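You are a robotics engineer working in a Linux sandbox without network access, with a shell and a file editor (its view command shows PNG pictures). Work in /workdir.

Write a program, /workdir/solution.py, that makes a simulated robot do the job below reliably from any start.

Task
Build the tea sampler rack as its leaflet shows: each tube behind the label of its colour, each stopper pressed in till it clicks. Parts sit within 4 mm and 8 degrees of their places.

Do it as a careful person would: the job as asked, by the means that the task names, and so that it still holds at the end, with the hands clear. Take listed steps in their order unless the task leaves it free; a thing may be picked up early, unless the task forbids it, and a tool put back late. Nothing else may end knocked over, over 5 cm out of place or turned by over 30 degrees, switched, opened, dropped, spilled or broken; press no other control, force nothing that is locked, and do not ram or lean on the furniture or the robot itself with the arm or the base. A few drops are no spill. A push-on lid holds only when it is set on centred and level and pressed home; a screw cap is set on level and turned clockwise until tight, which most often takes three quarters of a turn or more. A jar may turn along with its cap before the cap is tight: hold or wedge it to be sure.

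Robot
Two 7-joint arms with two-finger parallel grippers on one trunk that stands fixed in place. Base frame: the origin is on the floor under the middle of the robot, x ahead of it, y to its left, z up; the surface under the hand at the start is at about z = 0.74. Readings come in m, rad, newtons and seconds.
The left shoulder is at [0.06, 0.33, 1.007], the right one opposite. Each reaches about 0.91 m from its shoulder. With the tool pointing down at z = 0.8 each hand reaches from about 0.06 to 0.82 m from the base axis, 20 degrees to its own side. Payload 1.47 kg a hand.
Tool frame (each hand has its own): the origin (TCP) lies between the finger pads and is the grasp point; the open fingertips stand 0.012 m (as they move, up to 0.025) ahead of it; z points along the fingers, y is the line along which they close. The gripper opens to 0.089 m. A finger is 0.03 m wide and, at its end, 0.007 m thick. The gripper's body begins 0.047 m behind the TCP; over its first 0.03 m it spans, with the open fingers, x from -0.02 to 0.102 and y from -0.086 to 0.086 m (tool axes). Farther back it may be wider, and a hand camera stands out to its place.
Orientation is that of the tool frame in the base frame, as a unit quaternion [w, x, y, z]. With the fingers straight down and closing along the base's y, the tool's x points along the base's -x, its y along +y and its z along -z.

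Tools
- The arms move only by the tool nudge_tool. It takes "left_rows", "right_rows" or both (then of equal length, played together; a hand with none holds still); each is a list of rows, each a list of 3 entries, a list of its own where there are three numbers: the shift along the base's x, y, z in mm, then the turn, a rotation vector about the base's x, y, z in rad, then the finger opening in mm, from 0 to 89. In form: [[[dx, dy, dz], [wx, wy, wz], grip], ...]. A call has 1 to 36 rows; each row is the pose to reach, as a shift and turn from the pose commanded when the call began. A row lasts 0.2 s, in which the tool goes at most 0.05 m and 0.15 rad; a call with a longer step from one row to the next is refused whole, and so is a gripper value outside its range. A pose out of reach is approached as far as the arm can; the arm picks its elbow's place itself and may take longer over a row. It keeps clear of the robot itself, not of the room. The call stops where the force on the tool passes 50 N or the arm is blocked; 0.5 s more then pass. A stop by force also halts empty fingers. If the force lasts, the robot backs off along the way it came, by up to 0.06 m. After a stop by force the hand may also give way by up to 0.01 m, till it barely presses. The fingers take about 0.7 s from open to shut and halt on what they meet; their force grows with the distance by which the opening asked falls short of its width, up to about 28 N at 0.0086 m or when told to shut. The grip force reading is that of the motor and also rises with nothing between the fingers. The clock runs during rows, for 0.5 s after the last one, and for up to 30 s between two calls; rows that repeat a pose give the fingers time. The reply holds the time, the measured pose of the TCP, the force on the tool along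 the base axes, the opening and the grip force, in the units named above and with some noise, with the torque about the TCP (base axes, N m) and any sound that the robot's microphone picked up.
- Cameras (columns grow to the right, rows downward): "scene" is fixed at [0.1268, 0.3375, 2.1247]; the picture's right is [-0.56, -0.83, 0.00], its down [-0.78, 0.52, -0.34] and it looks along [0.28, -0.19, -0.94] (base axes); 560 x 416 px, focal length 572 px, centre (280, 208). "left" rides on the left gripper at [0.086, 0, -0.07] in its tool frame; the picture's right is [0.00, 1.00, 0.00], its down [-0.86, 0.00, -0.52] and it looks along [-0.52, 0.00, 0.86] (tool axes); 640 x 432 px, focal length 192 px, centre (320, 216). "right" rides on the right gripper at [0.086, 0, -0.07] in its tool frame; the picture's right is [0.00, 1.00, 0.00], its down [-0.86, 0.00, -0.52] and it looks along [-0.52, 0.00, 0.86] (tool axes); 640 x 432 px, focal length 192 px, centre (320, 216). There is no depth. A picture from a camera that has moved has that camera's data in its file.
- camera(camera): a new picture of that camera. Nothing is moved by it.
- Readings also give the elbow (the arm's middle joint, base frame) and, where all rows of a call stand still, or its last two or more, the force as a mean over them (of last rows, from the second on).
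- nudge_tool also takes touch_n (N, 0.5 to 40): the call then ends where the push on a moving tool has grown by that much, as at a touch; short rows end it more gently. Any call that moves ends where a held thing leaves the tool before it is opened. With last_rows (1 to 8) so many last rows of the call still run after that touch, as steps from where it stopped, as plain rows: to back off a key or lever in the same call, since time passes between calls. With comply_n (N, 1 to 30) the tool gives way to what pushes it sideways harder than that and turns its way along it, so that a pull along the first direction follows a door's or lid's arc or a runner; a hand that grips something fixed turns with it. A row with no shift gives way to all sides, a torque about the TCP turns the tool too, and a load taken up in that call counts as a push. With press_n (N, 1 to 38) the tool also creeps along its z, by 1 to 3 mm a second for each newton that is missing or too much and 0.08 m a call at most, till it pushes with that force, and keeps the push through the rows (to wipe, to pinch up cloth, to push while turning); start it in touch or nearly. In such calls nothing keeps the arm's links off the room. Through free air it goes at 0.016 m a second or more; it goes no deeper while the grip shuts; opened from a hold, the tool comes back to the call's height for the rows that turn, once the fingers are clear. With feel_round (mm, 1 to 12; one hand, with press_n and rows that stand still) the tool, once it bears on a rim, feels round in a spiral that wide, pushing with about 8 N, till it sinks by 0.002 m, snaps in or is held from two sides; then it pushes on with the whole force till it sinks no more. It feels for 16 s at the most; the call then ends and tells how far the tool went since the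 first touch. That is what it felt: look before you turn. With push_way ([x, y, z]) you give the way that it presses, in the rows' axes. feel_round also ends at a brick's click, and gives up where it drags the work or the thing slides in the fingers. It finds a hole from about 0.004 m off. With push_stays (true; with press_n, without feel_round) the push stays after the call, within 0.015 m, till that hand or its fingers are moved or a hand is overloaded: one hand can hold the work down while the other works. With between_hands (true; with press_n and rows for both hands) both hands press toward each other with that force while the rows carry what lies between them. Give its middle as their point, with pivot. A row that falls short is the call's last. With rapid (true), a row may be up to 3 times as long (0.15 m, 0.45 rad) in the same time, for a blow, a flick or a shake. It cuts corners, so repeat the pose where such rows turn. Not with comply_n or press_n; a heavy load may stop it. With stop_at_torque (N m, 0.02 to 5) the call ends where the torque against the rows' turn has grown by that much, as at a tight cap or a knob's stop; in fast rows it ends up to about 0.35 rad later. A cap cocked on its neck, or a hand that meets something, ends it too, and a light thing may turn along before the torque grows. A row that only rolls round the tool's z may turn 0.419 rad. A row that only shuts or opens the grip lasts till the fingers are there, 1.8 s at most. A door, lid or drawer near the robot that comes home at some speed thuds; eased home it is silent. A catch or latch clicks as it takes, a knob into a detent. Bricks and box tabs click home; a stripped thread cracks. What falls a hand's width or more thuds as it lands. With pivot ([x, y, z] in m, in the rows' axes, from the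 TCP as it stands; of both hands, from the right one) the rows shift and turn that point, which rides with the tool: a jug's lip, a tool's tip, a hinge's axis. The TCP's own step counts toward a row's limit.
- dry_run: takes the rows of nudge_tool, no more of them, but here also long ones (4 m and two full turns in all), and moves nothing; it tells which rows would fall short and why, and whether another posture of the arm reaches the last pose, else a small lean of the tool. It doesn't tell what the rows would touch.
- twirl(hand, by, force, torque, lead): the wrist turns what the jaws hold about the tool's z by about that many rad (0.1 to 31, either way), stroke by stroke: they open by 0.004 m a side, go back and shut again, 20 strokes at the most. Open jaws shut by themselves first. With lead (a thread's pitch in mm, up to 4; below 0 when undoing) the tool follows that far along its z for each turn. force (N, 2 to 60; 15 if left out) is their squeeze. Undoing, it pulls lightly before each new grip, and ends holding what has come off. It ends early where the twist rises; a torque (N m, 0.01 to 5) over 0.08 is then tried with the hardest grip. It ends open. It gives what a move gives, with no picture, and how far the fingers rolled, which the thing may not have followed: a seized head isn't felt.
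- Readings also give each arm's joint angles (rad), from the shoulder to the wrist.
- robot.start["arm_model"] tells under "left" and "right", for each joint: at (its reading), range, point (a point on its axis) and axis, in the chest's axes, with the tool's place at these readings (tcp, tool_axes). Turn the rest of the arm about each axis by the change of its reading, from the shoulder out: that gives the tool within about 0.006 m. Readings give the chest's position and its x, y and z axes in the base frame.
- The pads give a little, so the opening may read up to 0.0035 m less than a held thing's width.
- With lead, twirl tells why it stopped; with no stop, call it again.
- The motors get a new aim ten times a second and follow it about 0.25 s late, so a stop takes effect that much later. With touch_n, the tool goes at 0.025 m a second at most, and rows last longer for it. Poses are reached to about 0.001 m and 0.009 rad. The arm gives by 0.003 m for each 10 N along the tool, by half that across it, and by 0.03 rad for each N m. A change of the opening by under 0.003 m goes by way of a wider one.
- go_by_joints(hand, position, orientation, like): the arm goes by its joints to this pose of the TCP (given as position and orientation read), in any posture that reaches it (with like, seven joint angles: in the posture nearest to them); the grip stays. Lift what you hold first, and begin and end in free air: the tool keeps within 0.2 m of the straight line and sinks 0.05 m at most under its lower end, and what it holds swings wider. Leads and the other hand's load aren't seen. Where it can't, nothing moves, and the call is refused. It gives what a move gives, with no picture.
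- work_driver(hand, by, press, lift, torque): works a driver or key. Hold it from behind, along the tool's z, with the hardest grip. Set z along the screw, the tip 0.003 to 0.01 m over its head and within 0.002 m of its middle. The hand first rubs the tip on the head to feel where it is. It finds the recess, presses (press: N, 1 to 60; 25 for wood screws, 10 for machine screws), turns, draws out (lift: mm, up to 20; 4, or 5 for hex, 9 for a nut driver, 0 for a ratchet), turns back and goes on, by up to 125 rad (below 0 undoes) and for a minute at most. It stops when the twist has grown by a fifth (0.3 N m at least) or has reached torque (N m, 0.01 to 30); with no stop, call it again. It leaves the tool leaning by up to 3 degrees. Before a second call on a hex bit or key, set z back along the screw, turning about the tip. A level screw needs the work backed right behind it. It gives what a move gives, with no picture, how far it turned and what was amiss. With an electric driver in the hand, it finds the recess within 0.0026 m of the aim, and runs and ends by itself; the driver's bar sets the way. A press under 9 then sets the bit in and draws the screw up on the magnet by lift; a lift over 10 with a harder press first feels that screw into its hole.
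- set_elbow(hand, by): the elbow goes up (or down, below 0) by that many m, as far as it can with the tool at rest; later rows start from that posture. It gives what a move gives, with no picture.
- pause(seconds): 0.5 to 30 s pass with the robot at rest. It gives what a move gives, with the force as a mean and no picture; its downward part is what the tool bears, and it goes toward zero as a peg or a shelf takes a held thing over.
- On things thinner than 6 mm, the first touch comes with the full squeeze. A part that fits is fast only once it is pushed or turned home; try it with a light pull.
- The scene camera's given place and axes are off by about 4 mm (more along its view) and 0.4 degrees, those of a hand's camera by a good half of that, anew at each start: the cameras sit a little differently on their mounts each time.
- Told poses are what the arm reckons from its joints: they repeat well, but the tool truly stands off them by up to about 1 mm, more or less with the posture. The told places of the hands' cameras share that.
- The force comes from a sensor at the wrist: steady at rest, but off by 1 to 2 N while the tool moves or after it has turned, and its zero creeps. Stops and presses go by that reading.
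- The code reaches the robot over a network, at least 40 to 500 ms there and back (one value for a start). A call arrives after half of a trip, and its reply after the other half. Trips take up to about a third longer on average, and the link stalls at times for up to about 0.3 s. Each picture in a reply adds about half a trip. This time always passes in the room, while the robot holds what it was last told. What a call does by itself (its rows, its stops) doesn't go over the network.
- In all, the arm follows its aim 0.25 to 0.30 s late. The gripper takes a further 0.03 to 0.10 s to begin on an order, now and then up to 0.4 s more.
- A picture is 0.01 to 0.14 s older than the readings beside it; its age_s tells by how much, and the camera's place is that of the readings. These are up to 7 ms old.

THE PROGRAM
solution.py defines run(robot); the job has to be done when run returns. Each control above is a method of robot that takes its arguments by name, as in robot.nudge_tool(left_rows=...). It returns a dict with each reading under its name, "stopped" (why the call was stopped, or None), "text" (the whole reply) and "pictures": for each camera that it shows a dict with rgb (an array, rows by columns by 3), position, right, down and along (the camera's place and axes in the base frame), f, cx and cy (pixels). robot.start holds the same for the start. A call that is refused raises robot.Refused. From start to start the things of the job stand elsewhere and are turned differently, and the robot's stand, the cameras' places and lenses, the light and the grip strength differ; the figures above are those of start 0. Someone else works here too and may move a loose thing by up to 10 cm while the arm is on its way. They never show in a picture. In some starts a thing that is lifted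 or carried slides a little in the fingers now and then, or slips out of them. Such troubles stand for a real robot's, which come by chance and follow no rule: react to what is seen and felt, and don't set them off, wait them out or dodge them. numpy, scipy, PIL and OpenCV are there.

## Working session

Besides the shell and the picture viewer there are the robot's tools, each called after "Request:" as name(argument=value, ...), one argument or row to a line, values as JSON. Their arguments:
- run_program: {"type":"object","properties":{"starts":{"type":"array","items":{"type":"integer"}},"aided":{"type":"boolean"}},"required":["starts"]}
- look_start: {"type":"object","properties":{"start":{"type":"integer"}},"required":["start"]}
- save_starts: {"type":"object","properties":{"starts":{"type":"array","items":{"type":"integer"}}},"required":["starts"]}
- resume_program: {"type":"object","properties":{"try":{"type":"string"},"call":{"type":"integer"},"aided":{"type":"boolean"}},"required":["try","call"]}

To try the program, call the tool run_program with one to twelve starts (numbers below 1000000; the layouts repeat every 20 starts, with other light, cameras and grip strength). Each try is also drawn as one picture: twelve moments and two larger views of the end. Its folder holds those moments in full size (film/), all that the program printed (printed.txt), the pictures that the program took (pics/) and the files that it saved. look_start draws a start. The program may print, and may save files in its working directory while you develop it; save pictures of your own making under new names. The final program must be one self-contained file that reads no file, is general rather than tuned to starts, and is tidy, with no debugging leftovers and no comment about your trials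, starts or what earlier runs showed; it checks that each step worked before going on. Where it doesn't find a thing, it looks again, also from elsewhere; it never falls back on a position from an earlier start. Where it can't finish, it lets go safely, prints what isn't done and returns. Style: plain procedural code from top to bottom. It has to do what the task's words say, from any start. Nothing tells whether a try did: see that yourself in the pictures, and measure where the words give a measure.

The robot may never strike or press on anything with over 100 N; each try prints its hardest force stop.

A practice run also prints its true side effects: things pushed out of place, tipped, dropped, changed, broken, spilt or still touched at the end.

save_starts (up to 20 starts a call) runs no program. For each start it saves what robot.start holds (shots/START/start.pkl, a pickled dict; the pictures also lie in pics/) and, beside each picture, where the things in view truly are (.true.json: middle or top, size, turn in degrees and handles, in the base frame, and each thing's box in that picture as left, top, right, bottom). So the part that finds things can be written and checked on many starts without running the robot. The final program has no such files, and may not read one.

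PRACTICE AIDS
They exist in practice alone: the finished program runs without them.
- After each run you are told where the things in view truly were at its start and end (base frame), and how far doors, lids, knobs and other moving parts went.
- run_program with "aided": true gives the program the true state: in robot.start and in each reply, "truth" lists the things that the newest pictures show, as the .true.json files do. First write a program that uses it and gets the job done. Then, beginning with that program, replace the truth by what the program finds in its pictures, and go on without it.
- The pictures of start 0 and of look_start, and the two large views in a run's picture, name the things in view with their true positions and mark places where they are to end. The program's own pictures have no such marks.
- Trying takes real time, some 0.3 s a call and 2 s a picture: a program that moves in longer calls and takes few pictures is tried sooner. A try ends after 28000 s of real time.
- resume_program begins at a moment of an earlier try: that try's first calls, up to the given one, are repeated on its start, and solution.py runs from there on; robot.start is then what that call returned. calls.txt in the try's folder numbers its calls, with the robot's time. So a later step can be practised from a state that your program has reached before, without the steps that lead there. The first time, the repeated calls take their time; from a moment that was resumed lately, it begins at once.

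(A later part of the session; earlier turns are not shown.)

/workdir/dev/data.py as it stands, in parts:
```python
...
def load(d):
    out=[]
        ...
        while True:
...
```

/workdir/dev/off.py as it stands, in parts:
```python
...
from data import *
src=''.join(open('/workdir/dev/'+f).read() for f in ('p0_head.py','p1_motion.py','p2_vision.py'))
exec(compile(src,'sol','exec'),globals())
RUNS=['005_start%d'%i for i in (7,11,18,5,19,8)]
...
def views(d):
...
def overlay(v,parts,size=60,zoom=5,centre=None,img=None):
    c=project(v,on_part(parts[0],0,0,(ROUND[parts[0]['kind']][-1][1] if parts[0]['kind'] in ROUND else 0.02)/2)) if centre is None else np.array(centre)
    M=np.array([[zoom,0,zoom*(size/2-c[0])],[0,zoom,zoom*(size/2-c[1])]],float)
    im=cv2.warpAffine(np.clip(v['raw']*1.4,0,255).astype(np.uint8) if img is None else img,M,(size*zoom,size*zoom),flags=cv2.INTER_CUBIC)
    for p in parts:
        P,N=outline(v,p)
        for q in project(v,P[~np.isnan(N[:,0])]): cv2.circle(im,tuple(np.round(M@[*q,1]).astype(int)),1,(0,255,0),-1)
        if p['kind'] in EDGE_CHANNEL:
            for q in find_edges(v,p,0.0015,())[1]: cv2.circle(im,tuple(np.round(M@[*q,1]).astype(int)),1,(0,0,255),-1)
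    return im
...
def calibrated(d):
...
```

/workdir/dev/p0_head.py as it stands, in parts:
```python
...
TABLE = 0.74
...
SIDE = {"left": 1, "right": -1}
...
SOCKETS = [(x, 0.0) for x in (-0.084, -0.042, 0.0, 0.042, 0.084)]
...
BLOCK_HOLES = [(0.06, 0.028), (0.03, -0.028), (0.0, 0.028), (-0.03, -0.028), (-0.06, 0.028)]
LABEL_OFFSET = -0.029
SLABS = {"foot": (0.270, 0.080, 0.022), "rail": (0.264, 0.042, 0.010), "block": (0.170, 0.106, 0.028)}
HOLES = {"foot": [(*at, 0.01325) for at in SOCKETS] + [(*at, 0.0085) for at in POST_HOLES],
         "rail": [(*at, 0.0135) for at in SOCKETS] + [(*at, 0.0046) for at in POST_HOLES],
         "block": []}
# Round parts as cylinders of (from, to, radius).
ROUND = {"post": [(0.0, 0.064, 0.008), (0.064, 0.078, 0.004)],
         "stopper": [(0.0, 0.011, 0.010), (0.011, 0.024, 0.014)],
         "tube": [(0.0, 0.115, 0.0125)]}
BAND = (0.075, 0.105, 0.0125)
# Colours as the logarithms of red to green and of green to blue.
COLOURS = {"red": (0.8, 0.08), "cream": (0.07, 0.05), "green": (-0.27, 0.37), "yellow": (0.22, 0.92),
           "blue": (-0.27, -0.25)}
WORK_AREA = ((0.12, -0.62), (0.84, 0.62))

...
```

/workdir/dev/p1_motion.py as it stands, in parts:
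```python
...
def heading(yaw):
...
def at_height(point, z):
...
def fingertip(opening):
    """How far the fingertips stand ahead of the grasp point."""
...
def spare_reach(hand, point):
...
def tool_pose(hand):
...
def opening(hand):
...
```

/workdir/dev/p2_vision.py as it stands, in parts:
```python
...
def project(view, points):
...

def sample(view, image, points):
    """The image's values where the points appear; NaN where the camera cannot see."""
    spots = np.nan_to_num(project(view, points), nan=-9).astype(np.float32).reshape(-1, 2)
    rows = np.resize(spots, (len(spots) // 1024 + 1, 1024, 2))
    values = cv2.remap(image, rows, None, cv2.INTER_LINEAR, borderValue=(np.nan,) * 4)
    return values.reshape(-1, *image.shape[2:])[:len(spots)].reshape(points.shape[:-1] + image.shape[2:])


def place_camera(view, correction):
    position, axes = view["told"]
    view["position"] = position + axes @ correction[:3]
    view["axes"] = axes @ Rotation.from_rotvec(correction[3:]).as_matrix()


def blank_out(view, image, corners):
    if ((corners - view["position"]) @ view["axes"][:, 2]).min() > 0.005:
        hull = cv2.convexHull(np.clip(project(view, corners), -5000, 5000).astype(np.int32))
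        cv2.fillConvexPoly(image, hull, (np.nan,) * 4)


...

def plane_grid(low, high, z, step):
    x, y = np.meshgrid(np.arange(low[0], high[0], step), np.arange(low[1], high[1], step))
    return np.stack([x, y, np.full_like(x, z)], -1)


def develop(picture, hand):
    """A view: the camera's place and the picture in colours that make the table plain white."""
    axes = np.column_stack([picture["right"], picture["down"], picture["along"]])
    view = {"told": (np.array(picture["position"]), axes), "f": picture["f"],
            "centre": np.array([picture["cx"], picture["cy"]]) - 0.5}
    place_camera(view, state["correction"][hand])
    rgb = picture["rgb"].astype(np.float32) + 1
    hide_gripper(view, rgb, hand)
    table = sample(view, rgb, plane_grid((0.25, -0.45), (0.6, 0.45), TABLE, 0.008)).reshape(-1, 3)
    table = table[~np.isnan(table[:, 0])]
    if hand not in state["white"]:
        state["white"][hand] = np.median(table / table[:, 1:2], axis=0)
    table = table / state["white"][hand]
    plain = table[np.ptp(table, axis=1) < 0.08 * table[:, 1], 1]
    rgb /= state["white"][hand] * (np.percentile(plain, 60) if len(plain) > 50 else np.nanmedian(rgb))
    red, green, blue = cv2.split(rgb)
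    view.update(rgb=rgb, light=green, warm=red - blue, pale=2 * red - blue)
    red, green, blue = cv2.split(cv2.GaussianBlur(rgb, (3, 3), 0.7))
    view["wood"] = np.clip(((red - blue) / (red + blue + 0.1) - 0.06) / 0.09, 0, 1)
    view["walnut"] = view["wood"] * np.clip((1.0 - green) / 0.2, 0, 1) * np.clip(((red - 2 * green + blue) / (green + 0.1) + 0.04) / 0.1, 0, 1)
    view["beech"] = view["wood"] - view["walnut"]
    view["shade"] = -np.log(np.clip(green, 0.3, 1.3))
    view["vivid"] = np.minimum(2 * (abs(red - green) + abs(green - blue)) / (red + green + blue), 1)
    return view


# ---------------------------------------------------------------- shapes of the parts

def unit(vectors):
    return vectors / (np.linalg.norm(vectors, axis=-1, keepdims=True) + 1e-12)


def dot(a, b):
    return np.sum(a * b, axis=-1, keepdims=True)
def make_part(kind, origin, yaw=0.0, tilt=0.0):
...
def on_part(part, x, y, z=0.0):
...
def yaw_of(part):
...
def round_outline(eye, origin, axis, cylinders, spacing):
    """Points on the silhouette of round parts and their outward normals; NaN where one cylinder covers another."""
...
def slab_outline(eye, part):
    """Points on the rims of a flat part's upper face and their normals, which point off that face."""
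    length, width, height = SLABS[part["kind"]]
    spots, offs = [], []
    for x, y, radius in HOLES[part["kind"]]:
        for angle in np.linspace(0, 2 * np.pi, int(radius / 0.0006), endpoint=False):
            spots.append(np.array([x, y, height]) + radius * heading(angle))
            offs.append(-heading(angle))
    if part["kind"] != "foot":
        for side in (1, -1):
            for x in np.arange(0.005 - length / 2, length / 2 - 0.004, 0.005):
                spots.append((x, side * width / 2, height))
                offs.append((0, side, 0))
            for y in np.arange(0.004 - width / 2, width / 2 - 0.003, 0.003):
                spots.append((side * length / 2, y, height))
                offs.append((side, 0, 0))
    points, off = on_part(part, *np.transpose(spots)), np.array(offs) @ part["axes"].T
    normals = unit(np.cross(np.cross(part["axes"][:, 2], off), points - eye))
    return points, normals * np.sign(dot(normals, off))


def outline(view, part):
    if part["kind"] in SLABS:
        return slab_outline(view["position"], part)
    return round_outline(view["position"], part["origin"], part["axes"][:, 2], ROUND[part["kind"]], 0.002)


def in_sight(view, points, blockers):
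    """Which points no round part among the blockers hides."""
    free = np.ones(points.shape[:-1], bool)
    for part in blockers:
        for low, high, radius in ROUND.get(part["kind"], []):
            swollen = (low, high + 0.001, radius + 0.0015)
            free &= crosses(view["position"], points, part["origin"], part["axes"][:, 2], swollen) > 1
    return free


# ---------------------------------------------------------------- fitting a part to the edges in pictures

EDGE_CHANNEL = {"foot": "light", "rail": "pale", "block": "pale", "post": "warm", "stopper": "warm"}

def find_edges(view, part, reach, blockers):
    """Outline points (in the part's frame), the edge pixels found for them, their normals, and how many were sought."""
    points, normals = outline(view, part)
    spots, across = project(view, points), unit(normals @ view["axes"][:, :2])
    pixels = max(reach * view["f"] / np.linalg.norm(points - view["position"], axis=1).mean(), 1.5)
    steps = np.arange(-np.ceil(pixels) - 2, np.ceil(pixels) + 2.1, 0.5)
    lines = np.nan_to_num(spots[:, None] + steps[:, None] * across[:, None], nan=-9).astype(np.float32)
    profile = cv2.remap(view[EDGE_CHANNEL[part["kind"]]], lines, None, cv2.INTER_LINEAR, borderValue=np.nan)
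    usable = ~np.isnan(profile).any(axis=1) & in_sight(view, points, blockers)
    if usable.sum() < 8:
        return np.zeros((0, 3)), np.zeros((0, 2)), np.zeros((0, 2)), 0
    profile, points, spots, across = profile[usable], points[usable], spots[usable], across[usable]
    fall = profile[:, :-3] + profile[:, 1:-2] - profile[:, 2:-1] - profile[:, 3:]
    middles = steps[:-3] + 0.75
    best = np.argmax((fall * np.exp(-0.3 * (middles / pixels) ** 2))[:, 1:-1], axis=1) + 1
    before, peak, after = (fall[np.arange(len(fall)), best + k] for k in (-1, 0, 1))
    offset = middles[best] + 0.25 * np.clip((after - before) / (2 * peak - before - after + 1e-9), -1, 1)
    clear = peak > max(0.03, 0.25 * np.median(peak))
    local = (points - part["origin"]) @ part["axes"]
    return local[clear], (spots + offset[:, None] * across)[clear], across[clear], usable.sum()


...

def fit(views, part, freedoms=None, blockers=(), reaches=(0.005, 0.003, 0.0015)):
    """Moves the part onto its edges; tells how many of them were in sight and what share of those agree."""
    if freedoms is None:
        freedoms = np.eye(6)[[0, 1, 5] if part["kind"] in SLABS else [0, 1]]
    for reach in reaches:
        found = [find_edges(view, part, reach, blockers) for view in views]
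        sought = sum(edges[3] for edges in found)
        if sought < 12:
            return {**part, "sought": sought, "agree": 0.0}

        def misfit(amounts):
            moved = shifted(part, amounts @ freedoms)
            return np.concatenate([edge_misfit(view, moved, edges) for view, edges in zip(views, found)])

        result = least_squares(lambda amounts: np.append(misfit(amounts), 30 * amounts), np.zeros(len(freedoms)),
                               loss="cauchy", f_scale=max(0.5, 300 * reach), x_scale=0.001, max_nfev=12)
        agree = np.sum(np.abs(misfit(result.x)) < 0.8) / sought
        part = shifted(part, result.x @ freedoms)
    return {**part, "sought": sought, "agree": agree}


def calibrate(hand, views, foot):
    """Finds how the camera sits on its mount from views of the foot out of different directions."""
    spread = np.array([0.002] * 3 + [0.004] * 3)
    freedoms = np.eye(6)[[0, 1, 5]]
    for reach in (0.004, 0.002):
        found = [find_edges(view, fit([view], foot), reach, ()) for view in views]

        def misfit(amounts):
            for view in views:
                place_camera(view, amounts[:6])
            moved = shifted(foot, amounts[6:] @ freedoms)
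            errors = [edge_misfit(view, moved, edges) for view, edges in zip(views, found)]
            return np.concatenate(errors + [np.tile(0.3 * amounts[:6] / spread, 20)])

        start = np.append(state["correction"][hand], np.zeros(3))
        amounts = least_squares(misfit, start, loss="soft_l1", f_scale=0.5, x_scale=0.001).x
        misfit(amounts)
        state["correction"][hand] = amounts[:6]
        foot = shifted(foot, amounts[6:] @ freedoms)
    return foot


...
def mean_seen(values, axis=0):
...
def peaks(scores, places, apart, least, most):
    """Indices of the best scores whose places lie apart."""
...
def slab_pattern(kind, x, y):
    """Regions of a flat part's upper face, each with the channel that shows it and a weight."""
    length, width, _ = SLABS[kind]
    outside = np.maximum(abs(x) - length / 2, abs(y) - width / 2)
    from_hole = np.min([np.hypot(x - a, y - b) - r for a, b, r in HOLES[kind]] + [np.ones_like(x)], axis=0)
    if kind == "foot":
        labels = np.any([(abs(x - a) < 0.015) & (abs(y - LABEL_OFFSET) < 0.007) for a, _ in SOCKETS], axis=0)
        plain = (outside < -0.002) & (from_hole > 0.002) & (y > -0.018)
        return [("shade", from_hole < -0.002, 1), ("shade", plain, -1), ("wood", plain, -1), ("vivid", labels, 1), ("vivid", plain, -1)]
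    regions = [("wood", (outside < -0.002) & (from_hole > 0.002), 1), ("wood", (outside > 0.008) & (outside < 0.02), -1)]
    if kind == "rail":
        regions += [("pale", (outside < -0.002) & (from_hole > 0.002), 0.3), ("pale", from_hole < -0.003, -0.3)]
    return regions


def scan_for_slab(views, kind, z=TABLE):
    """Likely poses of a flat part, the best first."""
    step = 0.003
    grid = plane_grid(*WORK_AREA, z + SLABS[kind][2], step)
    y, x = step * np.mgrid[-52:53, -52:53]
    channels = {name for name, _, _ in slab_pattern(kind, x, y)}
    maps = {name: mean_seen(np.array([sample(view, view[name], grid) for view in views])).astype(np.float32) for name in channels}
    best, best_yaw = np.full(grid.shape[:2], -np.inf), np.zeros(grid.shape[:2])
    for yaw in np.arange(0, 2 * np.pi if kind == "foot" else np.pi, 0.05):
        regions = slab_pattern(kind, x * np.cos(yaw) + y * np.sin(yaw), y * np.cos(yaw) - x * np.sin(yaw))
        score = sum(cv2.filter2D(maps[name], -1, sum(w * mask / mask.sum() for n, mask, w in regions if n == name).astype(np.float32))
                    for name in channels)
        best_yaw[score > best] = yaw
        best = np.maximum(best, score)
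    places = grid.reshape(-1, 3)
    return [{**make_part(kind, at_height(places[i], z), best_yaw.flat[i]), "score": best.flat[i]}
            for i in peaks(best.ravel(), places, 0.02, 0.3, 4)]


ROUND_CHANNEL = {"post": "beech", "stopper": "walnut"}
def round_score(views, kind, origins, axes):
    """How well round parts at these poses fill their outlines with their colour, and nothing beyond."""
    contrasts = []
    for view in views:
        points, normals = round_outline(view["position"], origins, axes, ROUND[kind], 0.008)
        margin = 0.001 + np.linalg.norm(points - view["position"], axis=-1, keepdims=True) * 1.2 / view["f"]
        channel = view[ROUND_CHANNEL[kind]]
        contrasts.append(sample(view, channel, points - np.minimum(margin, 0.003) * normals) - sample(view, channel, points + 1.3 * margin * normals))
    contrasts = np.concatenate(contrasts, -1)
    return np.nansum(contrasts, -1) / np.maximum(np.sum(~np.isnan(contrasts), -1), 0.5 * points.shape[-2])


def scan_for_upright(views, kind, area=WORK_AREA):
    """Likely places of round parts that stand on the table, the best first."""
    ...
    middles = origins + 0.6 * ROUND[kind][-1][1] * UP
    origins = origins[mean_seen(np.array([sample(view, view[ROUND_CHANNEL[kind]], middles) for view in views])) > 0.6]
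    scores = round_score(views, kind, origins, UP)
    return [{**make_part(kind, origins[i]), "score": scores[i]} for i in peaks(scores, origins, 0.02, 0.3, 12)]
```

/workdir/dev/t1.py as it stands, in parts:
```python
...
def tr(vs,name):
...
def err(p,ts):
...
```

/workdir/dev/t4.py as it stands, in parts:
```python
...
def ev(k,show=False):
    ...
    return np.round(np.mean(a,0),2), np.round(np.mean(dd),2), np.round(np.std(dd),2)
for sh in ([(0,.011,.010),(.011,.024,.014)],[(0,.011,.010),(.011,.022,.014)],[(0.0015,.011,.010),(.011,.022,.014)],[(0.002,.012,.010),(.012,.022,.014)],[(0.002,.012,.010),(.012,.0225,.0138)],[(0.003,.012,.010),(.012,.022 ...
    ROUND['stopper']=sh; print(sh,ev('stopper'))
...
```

```bash
cd /workdir/dev; sed -i 's/view.update(rgb=rgb, light=green, warm=red - blue, pale=2 \* red - blue)/view.update(rgb=rgb, light=green, warm=(red - blue) \/ (red + blue + 0.3), pale=2 * red - blue)/' p2_vision.py; sed -i 's/clear = peak > max(0.03,/clear = peak > max(0.02,/' p2_vision.py
python3 - <<'EOF'
s=open('t4.py').read()
i=s.index('for sh in'); s=s[:i]+'''
for sh in ([(0.002,.012,.010),(.012,.022,.014)],[(0.0015,.012,.010),(.012,.022,.0137)],[(0.0015,.012,.0097),(.012,.022,.0137)],[(0.002,.012,.0097),(.012,.0225,.0137)],[(0.0015,.011,.0097),(.011,.022,.0135)],[(0.001,.012,.0095),(.012,.0225,.0135)],[(0.0025,.012,.010),(.012,.022,.0137)]):
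    ROUND['stopper']=sh; print(sh,ev('stopper'))
for sh in ([(0.001,.064,.008),(.064,.076,.004)],[(0.001,.063,.008),(.063,.076,.004)],[(0.001,.063,.008),(.063,.077,.004)],[(0.0,.064,.008),(.064,.077,.004)]):
    ROUND['post']=sh; print(sh,ev('post'))
'''
open('t4.py','w').write(s)
EOF
python3 t4.py
```

```text
[(0.002, 0.012, 0.01), (0.012, 0.022, 0.014)] (array([0.75, 0.63]), np.float64(-0.51), np.float64(0.62))
[(0.0015, 0.012, 0.01), (0.012, 0.022, 0.0137)] (array([0.85, 0.67]), np.float64(-0.16), np.float64(0.68))
[(0.0015, 0.012, 0.0097), (0.012, 0.022, 0.0137)] (array([0.86, 0.66]), np.float64(-0.21), np.float64(0.61))
[(0.002, 0.012, 0.0097), (0.012, 0.0225, 0.0137)] (array([0.84, 0.62]), np.float64(-0.43), np.float64(0.45))
[(0.0015, 0.011, 0.0097), (0.011, 0.022, 0.0135)] (array([0.89, 0.66]), np.float64(-0.19), np.float64(0.69))
[(0.001, 0.012, 0.0095), (0.012, 0.0225, 0.0135)] (array([0.88, 0.7 ]), np.float64(-0.17), np.float64(0.59))
[(0.0025, 0.012, 0.01), (0.012, 0.022, 0.0137)] (array([0.86, 0.6 ]), np.float64(-0.24), np.float64(0.59))
[(0.001, 0.064, 0.008), (0.064, 0.076, 0.004)] (array([0.93, 0.74]), np.float64(0.45), np.float64(0.64))
[(0.001, 0.063, 0.008), (0.063, 0.076, 0.004)] (array([0.95, 0.78]), np.float64(0.42), np.float64(0.7))
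[(0.001, 0.063, 0.008), (0.063, 0.077, 0.004)] (array([0.93, 0.79]), np.float64(0.32), np.float64(0.77))
[(0.0, 0.064, 0.008), (0.064, 0.077, 0.004)] (array([0.89, 0.75]), np.float64(0.55), np.float64(0.76))
```

```bash
cd /workdir/dev; python3 - <<'EOF'
s=open('p0_head.py').read()
s=s.replace('''ROUND = {"post": [(0.0, 0.064, 0.008), (0.064, 0.078, 0.004)],
         "stopper": [(0.0, 0.011, 0.010), (0.011, 0.024, 0.014)],
         "tube": [(0.0, 0.115, 0.0125)]}
BAND = (0.075, 0.105, 0.0125)
''','''ROUND = {"post": [(0.001, 0.063, 0.008), (0.063, 0.076, 0.004)],
         "stopper": [(0.002, 0.012, 0.010), (0.012, 0.0225, 0.0138)],
         "tube": [(0.0, 0.115, 0.0125)]}
BAND = (0.075, 0.105)
IN_BLOCK = 0.006
# The grasp point and the seat in the rack, as heights over the part's underside and over the table.
GRASP = {"post": 0.060, "rail": 0.026, "tube": 0.106, "stopper": 0.032}
SEAT = {"post": 0.008, "rail": 0.072, "tube": 0.008, "stopper": 0.1125}
# How far a part goes in from where it first meets the rack.
DEPTH = {"post": 0.014, "rail": 0.014, "tube": 0.074, "stopper": 0.011}
''')
s=s.replace('''SLABS = {"foot": (0.270, 0.080, 0.022), "rail": (0.264, 0.042, 0.010), "block": (0.170, 0.106, 0.028)}
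''','''SIZE = {"foot": (0.270, 0.080, 0.022), "rail": (0.264, 0.042, 0.010), "block": (0.170, 0.106, 0.028),
        "post": (0.016, 0.016, 0.078), "stopper": (0.028, 0.028, 0.024), "tube": (0.025, 0.025, 0.115)}
''')
s=s.replace('WORK_AREA =','CRUISE = TABLE + 0.15\nWORK_AREA =')
open('p0_head.py','w').write(s)
s=open('p2_vision.py').read()
s=s.replace('warm=(red - blue) / (red + blue + 0.3)','warm=red - blue').replace('max(0.02, 0.25','max(0.03, 0.25')
s=s.replace('in SLABS','in HOLES').replace('SLABS[','SIZE[')
i=s.index('def in_sight'); j=s.index('# ---------------------------------------------------------------- fitting')
s=s[:i]+'''def corners(part, margin=0.0):
    """Points whose hull holds the part."""
    length, width, height = SIZE[part["kind"]]
    if part["kind"] in HOLES:
        rim = [(a * (length / 2 + margin), b * (width / 2 + margin)) for a in (1, -1) for b in (1, -1)]
    else:
        rim = [(width / 2 + margin) * heading(angle)[:2] for angle in np.arange(12) * np.pi / 6]
    return on_part(part, *np.transpose([(x, y, z) for x, y in rim for z in (-margin, height + margin)]))


def without(view, parts, above=TABLE):
    """The view with everything blanked out that these parts, from that height up, may hide."""
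    mask = np.ones_like(view["light"])
    for part in parts:
        points = corners(part, 0.002)
        if points[:, 2].max() > above + 0.003:
            points[:, 2] = np.maximum(points[:, 2], above)
            blank_out(view, mask, points)
    return {name: value * mask if np.shape(value) == mask.shape else value for name, value in view.items()}


'''+s[j:]
s=s.replace('def find_edges(view, part, reach, blockers):','def find_edges(view, part, reach):').replace(' & in_sight(view, points, blockers)','')
s=s.replace('freedoms=None, blockers=(), ','freedoms=None, ').replace('find_edges(view, part, reach, blockers)','find_edges(view, part, reach)').replace('reach, ()) for view','reach) for view')
s=s.replace('''        agree = np.sum(np.abs(misfit(result.x)) < 0.8) / sought
''','''        slack = max(0.8, 0.0006 * views[0]["f"] / np.linalg.norm(part["origin"] - views[0]["position"]))
        agree = np.sum(np.abs(misfit(result.x)) < slack) / sought
''')
s=s.replace('''    view["vivid"] = np.minimum(2 * (abs(red - green) + abs(green - blue)) / (red + green + blue), 1)
    return view
''','''    view["vivid"] = np.minimum(2 * (abs(red - green) + abs(green - blue)) / (red + green + blue), 1)
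    for name, (to_green, to_blue) in COLOURS.items():
        miss = (np.log(red / green) - to_green) ** 2 + (np.log(green / blue) - to_blue) ** 2
        view[name] = np.exp(-miss / (0.02 + 0.1 * (to_green ** 2 + to_blue ** 2)))
    view["cream"] *= np.clip((green - 0.7) / 0.4, 0, 1)
    return view


def look(robot, hand):
    return develop(robot.camera(camera=hand)["pictures"][hand], hand)
''')
s=s.replace('view.update(rgb=rgb, light','view.update(rgb=rgb, light')
s=s.replace('''    regions = [("wood", (outside < -0.002) & (from_hole > 0.002), 1), ("wood", (outside > 0.008) & (outside < 0.02), -1)]
''','''    regions = [("wood", (outside < -0.002) & (from_hole > 0.002), 1), ("wood", (outside > 0.008) & (outside < 0.025), -1.5)]
''')
s=s.replace("peaks(best.ravel(), places, 0.02, 0.3, 4)","peaks(best.ravel(), places, 0.015, 0.2, 8)")
i=s.index('    contrasts = []\n'); j=s.index('def scan_for_upright')
s=s[:i]+'''    scores, weights = [], []
    for view in views:
        points, normals = round_outline(view["position"], origins, axes, ROUND[kind], 0.008)
        margin = 0.001 + np.linalg.norm(points - view["position"], axis=-1, keepdims=True) * 1.2 / view["f"]
        channel = view[ROUND_CHANNEL[kind]]
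        contrast = sample(view, channel, points - np.minimum(margin, 0.003) * normals) - sample(view, channel, points + 1.3 * margin * normals)
        scores.append(np.maximum(mean_seen(contrast, -1), 0) ** 2)
        weights.append(np.mean(~np.isnan(contrast), -1))
    return np.sum(np.multiply(scores, weights), 0) / np.maximum(np.sum(weights, 0), 0.4)


'''+s[j:]
s=s.replace("peaks(scores, origins, 0.02, 0.3, 12)","peaks(scores, origins, 0.02, 0.2, 12)")
s+='''

def band_votes(views, tube, others):
    """How much the tube's band looks like each of the colours."""
    totals, weight = np.zeros(len(COLOURS)), 0.1
    for view in views:
        middle = on_part(tube, 0, 0, np.mean(BAND))
        toward = (view["position"] - middle) @ tube["axes"]
        nearer = [other for other in others if np.linalg.norm(other["origin"] - view["position"]) < np.linalg.norm(tube["origin"] - view["position"])]
        angle, height = np.meshgrid(np.arctan2(toward[1], toward[0]) + np.linspace(-1, 1, 7), np.linspace(BAND[0] + 0.004, BAND[1] - 0.004, 5))
        points = on_part(tube, 0.0125 * np.cos(angle), 0.0125 * np.sin(angle), height)
        open_view = without(view, nearer, middle[2] - 0.015)
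        votes = np.array([sample(open_view, open_view[name], points).ravel() for name in COLOURS])
        share = np.mean(~np.isnan(votes)) * min(3 * np.hypot(*unit(toward)[:2]), 1) ** 2
        totals, weight = totals + share * mean_seen(votes, 1), weight + share
    return totals / weight


def tube_in(block, hole):
    return {**make_part("tube", on_part(block, *hole, IN_BLOCK), yaw_of(block)), "hole": hole}


def find_block(views):
    """The block, and those tubes that stand in it, each with its colour."""
    best = (0.0, None, [])
    for guess in scan_for_slab(views, "block"):
        for turn in (0, np.pi):
            block = make_part("block", guess["origin"], yaw_of(guess) + turn)
            tubes = [tube_in(block, hole) for hole in BLOCK_HOLES]
            block = fit([without(view, tubes, TABLE + SIZE["block"][2]) for view in views], block, reaches=(0.01, 0.005, 0.002))
            tubes = [tube_in(block, hole) for hole in BLOCK_HOLES]
            votes = np.array([band_votes(views, tube, tubes) for tube in tubes])
            pairs = list(zip(*linear_sum_assignment(-votes)))
            score = block["agree"] + guess["score"] + 2 * np.mean([votes[pair] for pair in pairs])
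            if score > best[0]:
                best = (score, block, [{**tubes[i], "colour": list(COLOURS)[k], "vote": votes[i, k]} for i, k in pairs if votes[i, k] > 0.15])
    return best[1:]


def read_labels(views, foot):
    """The colour of the label in front of each socket."""
    x, y = np.meshgrid(np.linspace(-0.015, 0.015, 11), LABEL_OFFSET + np.linspace(-0.006, 0.006, 5))
    votes = [[mean_seen(np.ravel([sample(view, view[name], on_part(foot, at + x, y, SIZE["foot"][2])) for view in views]))
              for name in COLOURS] for at, _ in SOCKETS]
    return [list(COLOURS)[k] for k in linear_sum_assignment(-np.array(votes))[1]]
'''
open('p2_vision.py','w').write(s)
s=open('off.py').read().replace("find_edges(v,p,0.0015,())","find_edges(v,p,0.0015)")
open('off.py','w').write(s)
s=open('t1.py').read().replace("in SLABS","in HOLES")
open('t1.py','w').write(s)
EOF
cat > t5.py <<'EOF'
from t1 import *
for d in RUNS:
    vs=calibrated(d); print(d); t0=time.time()
    foot=fit(vs[:2],scan_for_slab(vs[:2],'foot')[0]); rail=fit(vs[:2],scan_for_slab(vs[:2],'rail')[0])
    b,tubes=find_block(vs[:2]); t1=time.time()
    print(' ',read_labels(vs[:2],foot),err(b,tr(vs[:2],'block')),' '.join('%s%s %.2f'%(t['colour'][0],err(t,tr(vs[:2],t['colour']))[:-13],t['vote']) for t in tubes),'%.1fs'%(t1-t0))
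    for i in (6,8): print('   ',[np.round(band_votes([vs[i]],t,tubes),2).tolist() for t in tubes if t['colour']==('cream' if i==6 else 'blue')],end='')
    print()
    w=[without(v,[foot,rail,b]+tubes) for v in vs[:2]]
    for k in ('post','stopper'):
        c=scan_for_upright(w,k)
        print(' ',k,' '.join(err(fit(w,p),tr(vs[:2],k)) for p in c[:7]))
EOF
python3 t5.py
```

```text
005_start7Traceback (most recent call last):
    result = a.shape
             ^^^^^^^
AttributeError: 'tuple' object has no attribute 'shape'

During handling of the above exception, another exception occurred:

Traceback (most recent call last):
  File "/workdir/dev/t5.py", line 5, in <module>
    b,tubes=find_block(vs[:2]); t1=time.time()
            ~~~~~~~~~~^^^^^^^^
  File "sol", line 534, in find_block
  File "sol", line 346, in without
ValueError: setting an array element with a sequence. The requested array has an inhomogeneous shape after 2 dimensions. The detected shape was (2, 3) + inhomogeneous part.
```

```bash
cd /workdir/dev; python3 - <<'EOF'
s=open('p2_vision.py').read()
i=s.index('def sample('); j=s.index('def place_camera')
s=s[:i]+'''def pixels_at(view, channel, spots):
    """A channel's values at these pixels; NaN outside the picture and where it is blanked out."""
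    flat = np.nan_to_num(spots, nan=-9).astype(np.float32).reshape(-1, 2)
    rows = np.resize(np.vstack([flat, [[0, 0]]]).astype(np.float32), (len(flat) // 1024 + 1, 1024, 2))
    values, mask = (cv2.remap(view[name], rows, None, cv2.INTER_LINEAR, borderValue=np.nan) for name in (channel, "mask"))
    return (values * mask).ravel()[:len(flat)].reshape(spots.shape[:-1])


def sample(view, channel, points):
    return pixels_at(view, channel, project(view, points))


'''+s[j:]
i=s.index('def blank_out'); j=s.index('def plane_grid')
s=s[:i]+'''def blank_out(view, points):
    if ((points - view["position"]) @ view["axes"][:, 2]).min() > 0.005:
        hull = cv2.convexHull(np.round(np.clip(project(view, points), -5000, 5000)).astype(np.int32))
        cv2.fillConvexPoly(view["mask"], hull, np.nan)


def hide_gripper(view, hand):
    point, axes = tool_pose(hand)
    half, tip = opening(hand) / 2, fingertip(opening(hand))
    pad = [(half - 0.001, tip + 0.002), (half + 0.010, tip + 0.002), (half - 0.001, tip - 0.048), (half + 0.016, tip - 0.04)]
    link = [(half, tip - 0.04), (half + 0.02, tip - 0.04), (half + 0.046, -0.047), (half + 0.046, -0.065), (0.0, -0.065)]
    for side in (1, -1):
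        for shape in (pad, link):
            blank_out(view, point + np.array([(x, side * y, z) for y, z in shape for x in (-0.017, 0.017)]) @ axes.T)
    view["mask"][355:] = np.nan


'''+s[j:]
i=s.index('    rgb = picture["rgb"]'); j=s.index('    table = table[~np.isnan')
s=s[:i]+'''    rgb = picture["rgb"].astype(np.float32) + 1
    view["mask"] = np.ones(rgb.shape[:2], np.float32)
    hide_gripper(view, hand)
    spots = plane_grid((0.25, -0.45), (0.6, 0.45), TABLE, 0.008).reshape(-1, 3)
    table = np.stack([sample({**view, "raw": channel}, "raw", spots) for channel in cv2.split(rgb)], -1)
'''+s[j:]
s=s.replace("np.nanmedian(rgb))","np.median(rgb))")
i=s.index('    mask = np.ones_like(view["light"])'); j=s.index('# ---------------------------------------------------------------- fitting')
s=s[:i]+'''    view = {**view, "mask": view["mask"].copy()}
    for part in parts:
        points = corners(part, 0.002)
        if points[:, 2].max() > above + 0.003:
            points[:, 2] = np.maximum(points[:, 2], above)
            blank_out(view, points)
    return view


'''+s[j:]
s=s.replace('''    lines = np.nan_to_num(spots[:, None] + steps[:, None] * across[:, None], nan=-9).astype(np.float32)
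    profile = cv2.remap(view[EDGE_CHANNEL[part["kind"]]], lines, None, cv2.INTER_LINEAR, borderValue=np.nan)
''','''    profile = pixels_at(view, EDGE_CHANNEL[part["kind"]], spots[:, None] + steps[:, None] * across[:, None])
''')
s=s.replace("sample(view, view[name],","sample(view, name,").replace("sample(view, view[ROUND_CHANNEL[kind]],","sample(view, ROUND_CHANNEL[kind],").replace("channel = view[ROUND_CHANNEL[kind]]","channel = ROUND_CHANNEL[kind]").replace("sample(open_view, open_view[name],","sample(open_view, name,")
open('p2_vision.py','w').write(s)
EOF
python3 t5.py
```

```text
005_start7
  ['red', 'cream', 'green', 'yellow', 'blue'] (-1.2 1.2 -0.4d s0.00 a0.95) r(-1.5 1.0 0.49 c(-1.3 1.1 0.62 g(-0.8 0.2 0.51 y(-0.6 1.3 0.65 b(-0.1 0.4 0.47 2.9s
    [[0.0, 0.55, 0.01, 0.0, 0.0]]    [[0.0, 0.01, 0.0, 0.0, 0.4]]
  post (0.2 0.6 s0.86 a1.00) (-0.3 0.5 s0.74 a0.96)
  stopper (0.1 0.9 s0.86 a0.85) (1.0 1.3 s0.83 a0.73) (-0.0 0.9 s0.80 a0.75) (-0.8 0.9 s0.80 a0.83) (-0.5 -1.3 s0.75 a0.75) (366.6 805.3 s0.27 a0.57) (262.4 563.6 s0.23 a0.42)
005_start11
  ['red', 'cream', 'green', 'yellow', 'blue'] (0.4 -0.8 -0.4d s0.00 a0.97) r(0.3 -0.9 0.52 c(-0.2 -0.2 0.34 g(0.5 -0.3 0.56 y(-0.0 -0.5 0.60 b(0.6 -0.6 0.40 2.9s
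    [[0.0, 0.71, 0.01, 0.0, 0.0]]    [[0.0, 0.05, 0.0, 0.0, 0.41]]
  post (0.4 -2.3 s0.95 a0.95) (0.0 -2.2 s0.89 a0.94) (-126.5 -30.5 s0.29 a0.23) (-126.2 177.7 s0.23 a0.26) (-126.0 348.9 s0.22 a0.36) (292.5 593.3 s0.21 a0.31) (-126.5 -112.0 s0.21 a0.27)
  stopper (-0.0 -0.5 s0.86 a0.84) (-0.6 -0.4 s0.76 a0.62) (-0.6 -1.4 s0.66 a0.63) (-0.0 -1.2 s0.61 a0.62) (0.3 -1.9 s0.46 a0.58) (170.4 746.5 s0.33 a0.32)
005_start18
  ['red', 'cream', 'green', 'yellow', 'blue'] (-18.4 2.1 0.2d s0.00 a0.80) r(-17.9 1.9 0.26 c(-18.3 2.2 0.31 g(-17.7 2.3 0.25 y(-18.1 2.6 0.27 b(-18.6 2.8 0.17 3.0s
    [[0.0, 0.1, 0.01, 0.0, 0.01]]    [[0.0, 0.1, 0.0, 0.0, 0.13]]
  post (-0.9 0.1 s0.98 a0.98) (-0.9 0.5 s0.93 a0.96) (-14.2 46.6 s0.48 a0.34) (375.3 456.3 s0.22 a0.47) (-123.1 -52.8 s0.22 a0.29) (-121.5 559.7 s0.21 a0.27) (-121.8 501.3 s0.21 a0.32)
  stopper (-0.9 -0.4 s0.93 a0.81) (-1.0 0.5 s0.90 a0.81) (-0.2 0.9 s0.90 a0.85) (-0.8 -0.1 s0.86 a0.83) (-0.1 0.1 s0.85 a0.82)
005_start5
  ['red', 'cream', 'green', 'yellow', 'blue'] (-0.0 -0.2 -0.2d s0.00 a1.00) r(-0.4 0.5 0.46 c(0.4 0.3 0.31 g(0.3 0.4 0.41 y(0.0 0.1 0.48 b(-0.1 0.2 0.35 3.1s
    [[0.0, 0.66, 0.01, 0.0, 0.0]]    [[0.0, 0.0, 0.0, 0.0, 0.49]]
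  post (0.1 0.3 s0.99 a0.95) (-0.5 0.5 s0.82 a0.92) (-135.2 395.8 s0.26 a0.33)
  stopper (0.6 -0.3 s0.80 a0.66) (0.2 -0.2 s0.78 a0.71) (0.9 -0.3 s0.78 a0.75) (1.0 -0.7 s0.65 a0.73) (1.2 -0.9 s0.47 a0.79) (180.8 601.5 s0.33 a0.37) (175.0 517.0 s0.21 a0.40)
005_start19
  ['red', 'cream', 'green', 'yellow', 'blue'] (-0.7 -0.2 0.3d s0.00 a0.96) r(-1.3 -0.2 0.43 c(-0.7 0.5 0.46 g(-0.9 0.4 0.31 2.9s
    [[0.0, 0.44, 0.01, 0.0, 0.0]]    []
  post (-1.1 0.2 s0.95 a0.95) (-1.5 0.2 s0.95 a0.93)
  stopper (-2.2 -1.0 s0.97 a0.88) (-0.7 0.4 s0.91 a0.86) (-1.0 0.5 s0.90 a0.84) (-0.7 -0.1 s0.90 a0.91) (-0.8 0.0 s0.89 a0.93) (180.4 573.3 s0.36 a0.32) (224.0 604.0 s0.23 a0.45)
005_start8
  ['red', 'cream', 'green', 'yellow', 'blue'] (0.0 0.3 0.5d s0.00 a0.94) r(0.9 0.1 0.52 c(0.7 -0.7 0.63 g(-0.1 -0.5 0.46 y(-0.4 -0.3 0.50 b(-0.1 -0.0 0.34 3.0s
    [[0.0, 0.51, 0.01, 0.0, 0.0]]    [[0.0, 0.0, 0.0, 0.0, 0.45]]
  post (-0.2 -1.4 s0.86 a0.96) (0.2 -1.5 s0.76 a0.96)
  stopper (-0.1 -4.0 s1.00 a0.67) (-0.2 -1.3 s0.85 a0.74) (0.6 -2.6 s0.84 a0.75) (1.1 -5.4 s0.84 a0.67) (-0.6 -1.8 s0.84 a0.57) (165.7 371.4 s0.23 a0.76) (196.6 566.7 s0.21 a0.30)
```

```bash
cd /workdir/dev; cat > t6.py <<'EOF'
from off import *
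import json,glob
for s in range(20):
    seen={}
    for f in glob.glob(f'/workdir/shots/{s}/pics/*.true.json'):
        j=json.load(open(f)); j=j['things'] if isinstance(j,dict) and 'things' in j else j
        for t in j:
            if 'centre' in t: seen[(t['name'],tuple(t['centre']))]=t
    def sp(k,name):
        return [(int(1000*spare_reach('left',at_height(t['centre'],CRUISE+GRASP[k]))),int(1000*spare_reach('right',at_height(t['centre'],CRUISE+GRASP[k])))) for t in seen.values() if name in t['name']]
    ft=[t for t in seen.values() if 'foot' in t['name']][0]; foot=make_part('foot',[*ft['centre'][:2],TABLE],np.radians(ft['yaw']))
    ends=[[int(1000*spare_reach(h,at_height(on_part(foot,x,0),z))) for h in SIDE] for x,z in ((-.1185,.95),(.1185,.95))]
    tb=[min(spare_reach('left',at_height(on_part(foot,x,0),.996)) for x in (-.084,.084))]
    print(s,'ends',ends,'tubeL %d'%(1000*tb[0]),'| tube',min([a for a,b in sp('tube','sample tube')] or [999]),'rail',sp('rail','rail'),'post',sp('post','post'),'stopR',min([b for a,b in sp('stopper','stopper')] or [999]))
EOF
python3 t6.py
```

```text
0 ends [[159, 301], [227, 81]] tubeL 159 | tube 163 rail [(77, 93)] post [(103, 350), (-60, 317)] stopR 120
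1 ends [[246, 319], [433, 120]] tubeL 260 | tube 218 rail [(74, 265)] post [(44, 393), (25, 466)] stopR 250
2 ends [[99, 263], [336, 232]] tubeL 117 | tube 258 rail [(40, 174)] post [(44, 334), (-22, 434)] stopR 266
3 ends [[260, 105], [155, 316]] tubeL 160 | tube 180 rail [(100, 134)] post [(91, 418), (78, 312)] stopR 206
4 ends [[41, 206], [244, 130]] tubeL 56 | tube 264 rail [(36, 62)] post [(44, 338), (-28, 345)] stopR 136
5 ends [[107, 214], [339, 166]] tubeL 125 | tube 280 rail [(216, -100)] post [(96, 331), (78, 437)] stopR 161
6 ends [[261, 152], [122, 347]] tubeL 130 | tube 370 rail [(120, 122)] post [(55, 376), (89, 461)] stopR 205
7 ends [[270, 233], [66, 367]] tubeL 81 | tube 147 rail [(31, 188)] post [(42, 480), (-14, 497)] stopR 228
8 ends [[155, 135], [26, 298]] tubeL 32 | tube 279 rail [(154, 413)] post [(-27, 399), (-62, 290)] stopR 233
9 ends [[145, 217], [137, -11]] tubeL 128 | tube 196 rail [(55, -50)] post [(34, 179), (-19, 232)] stopR 8
10 ends [[148, 212], [199, 1]] tubeL 146 | tube 209 rail [(34, 42)] post [(98, 352), (91, 281)] stopR 108
11 ends [[326, 68], [349, -138]] tubeL 323 | tube 114 rail [(159, 13)] post [(96, 184), (148, 247)] stopR 80
12 ends [[100, 300], [311, 184]] tubeL 116 | tube 182 rail [(94, 153)] post [(-6, 320), (10, 266)] stopR 159
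13 ends [[219, 126], [169, 359]] tubeL 167 | tube 163 rail [(73, 131)] post [(61, 407), (-42, 324)] stopR 208
14 ends [[416, 161], [195, 305]] tubeL 212 | tube 228 rail [(183, 150)] post [(134, 315), (40, 236)] stopR 182
15 ends [[106, 183], [340, 158]] tubeL 123 | tube 243 rail [(116, -2)] post [(82, 324), (20, 179)] stopR 134
16 ends [[218, 278], [353, 75]] tubeL 227 | tube 227 rail [(139, 174)] post [(143, 333), (12, 390)] stopR 206
17 ends [[174, 306], [312, 107]] tubeL 182 | tube 227 rail [(108, 116)] post [(142, 370), (79, 376)] stopR 154
18 ends [[87, 47], [99, 278]] tubeL 78 | tube 16 rail [(-23, 1)] post [(13, 273), (-58, 241)] stopR 57
19 ends [[246, 372], [216, 148]] tubeL 211 | tube 324 rail [(183, 47)] post [(151, 432), (115, 349)] stopR 178
```

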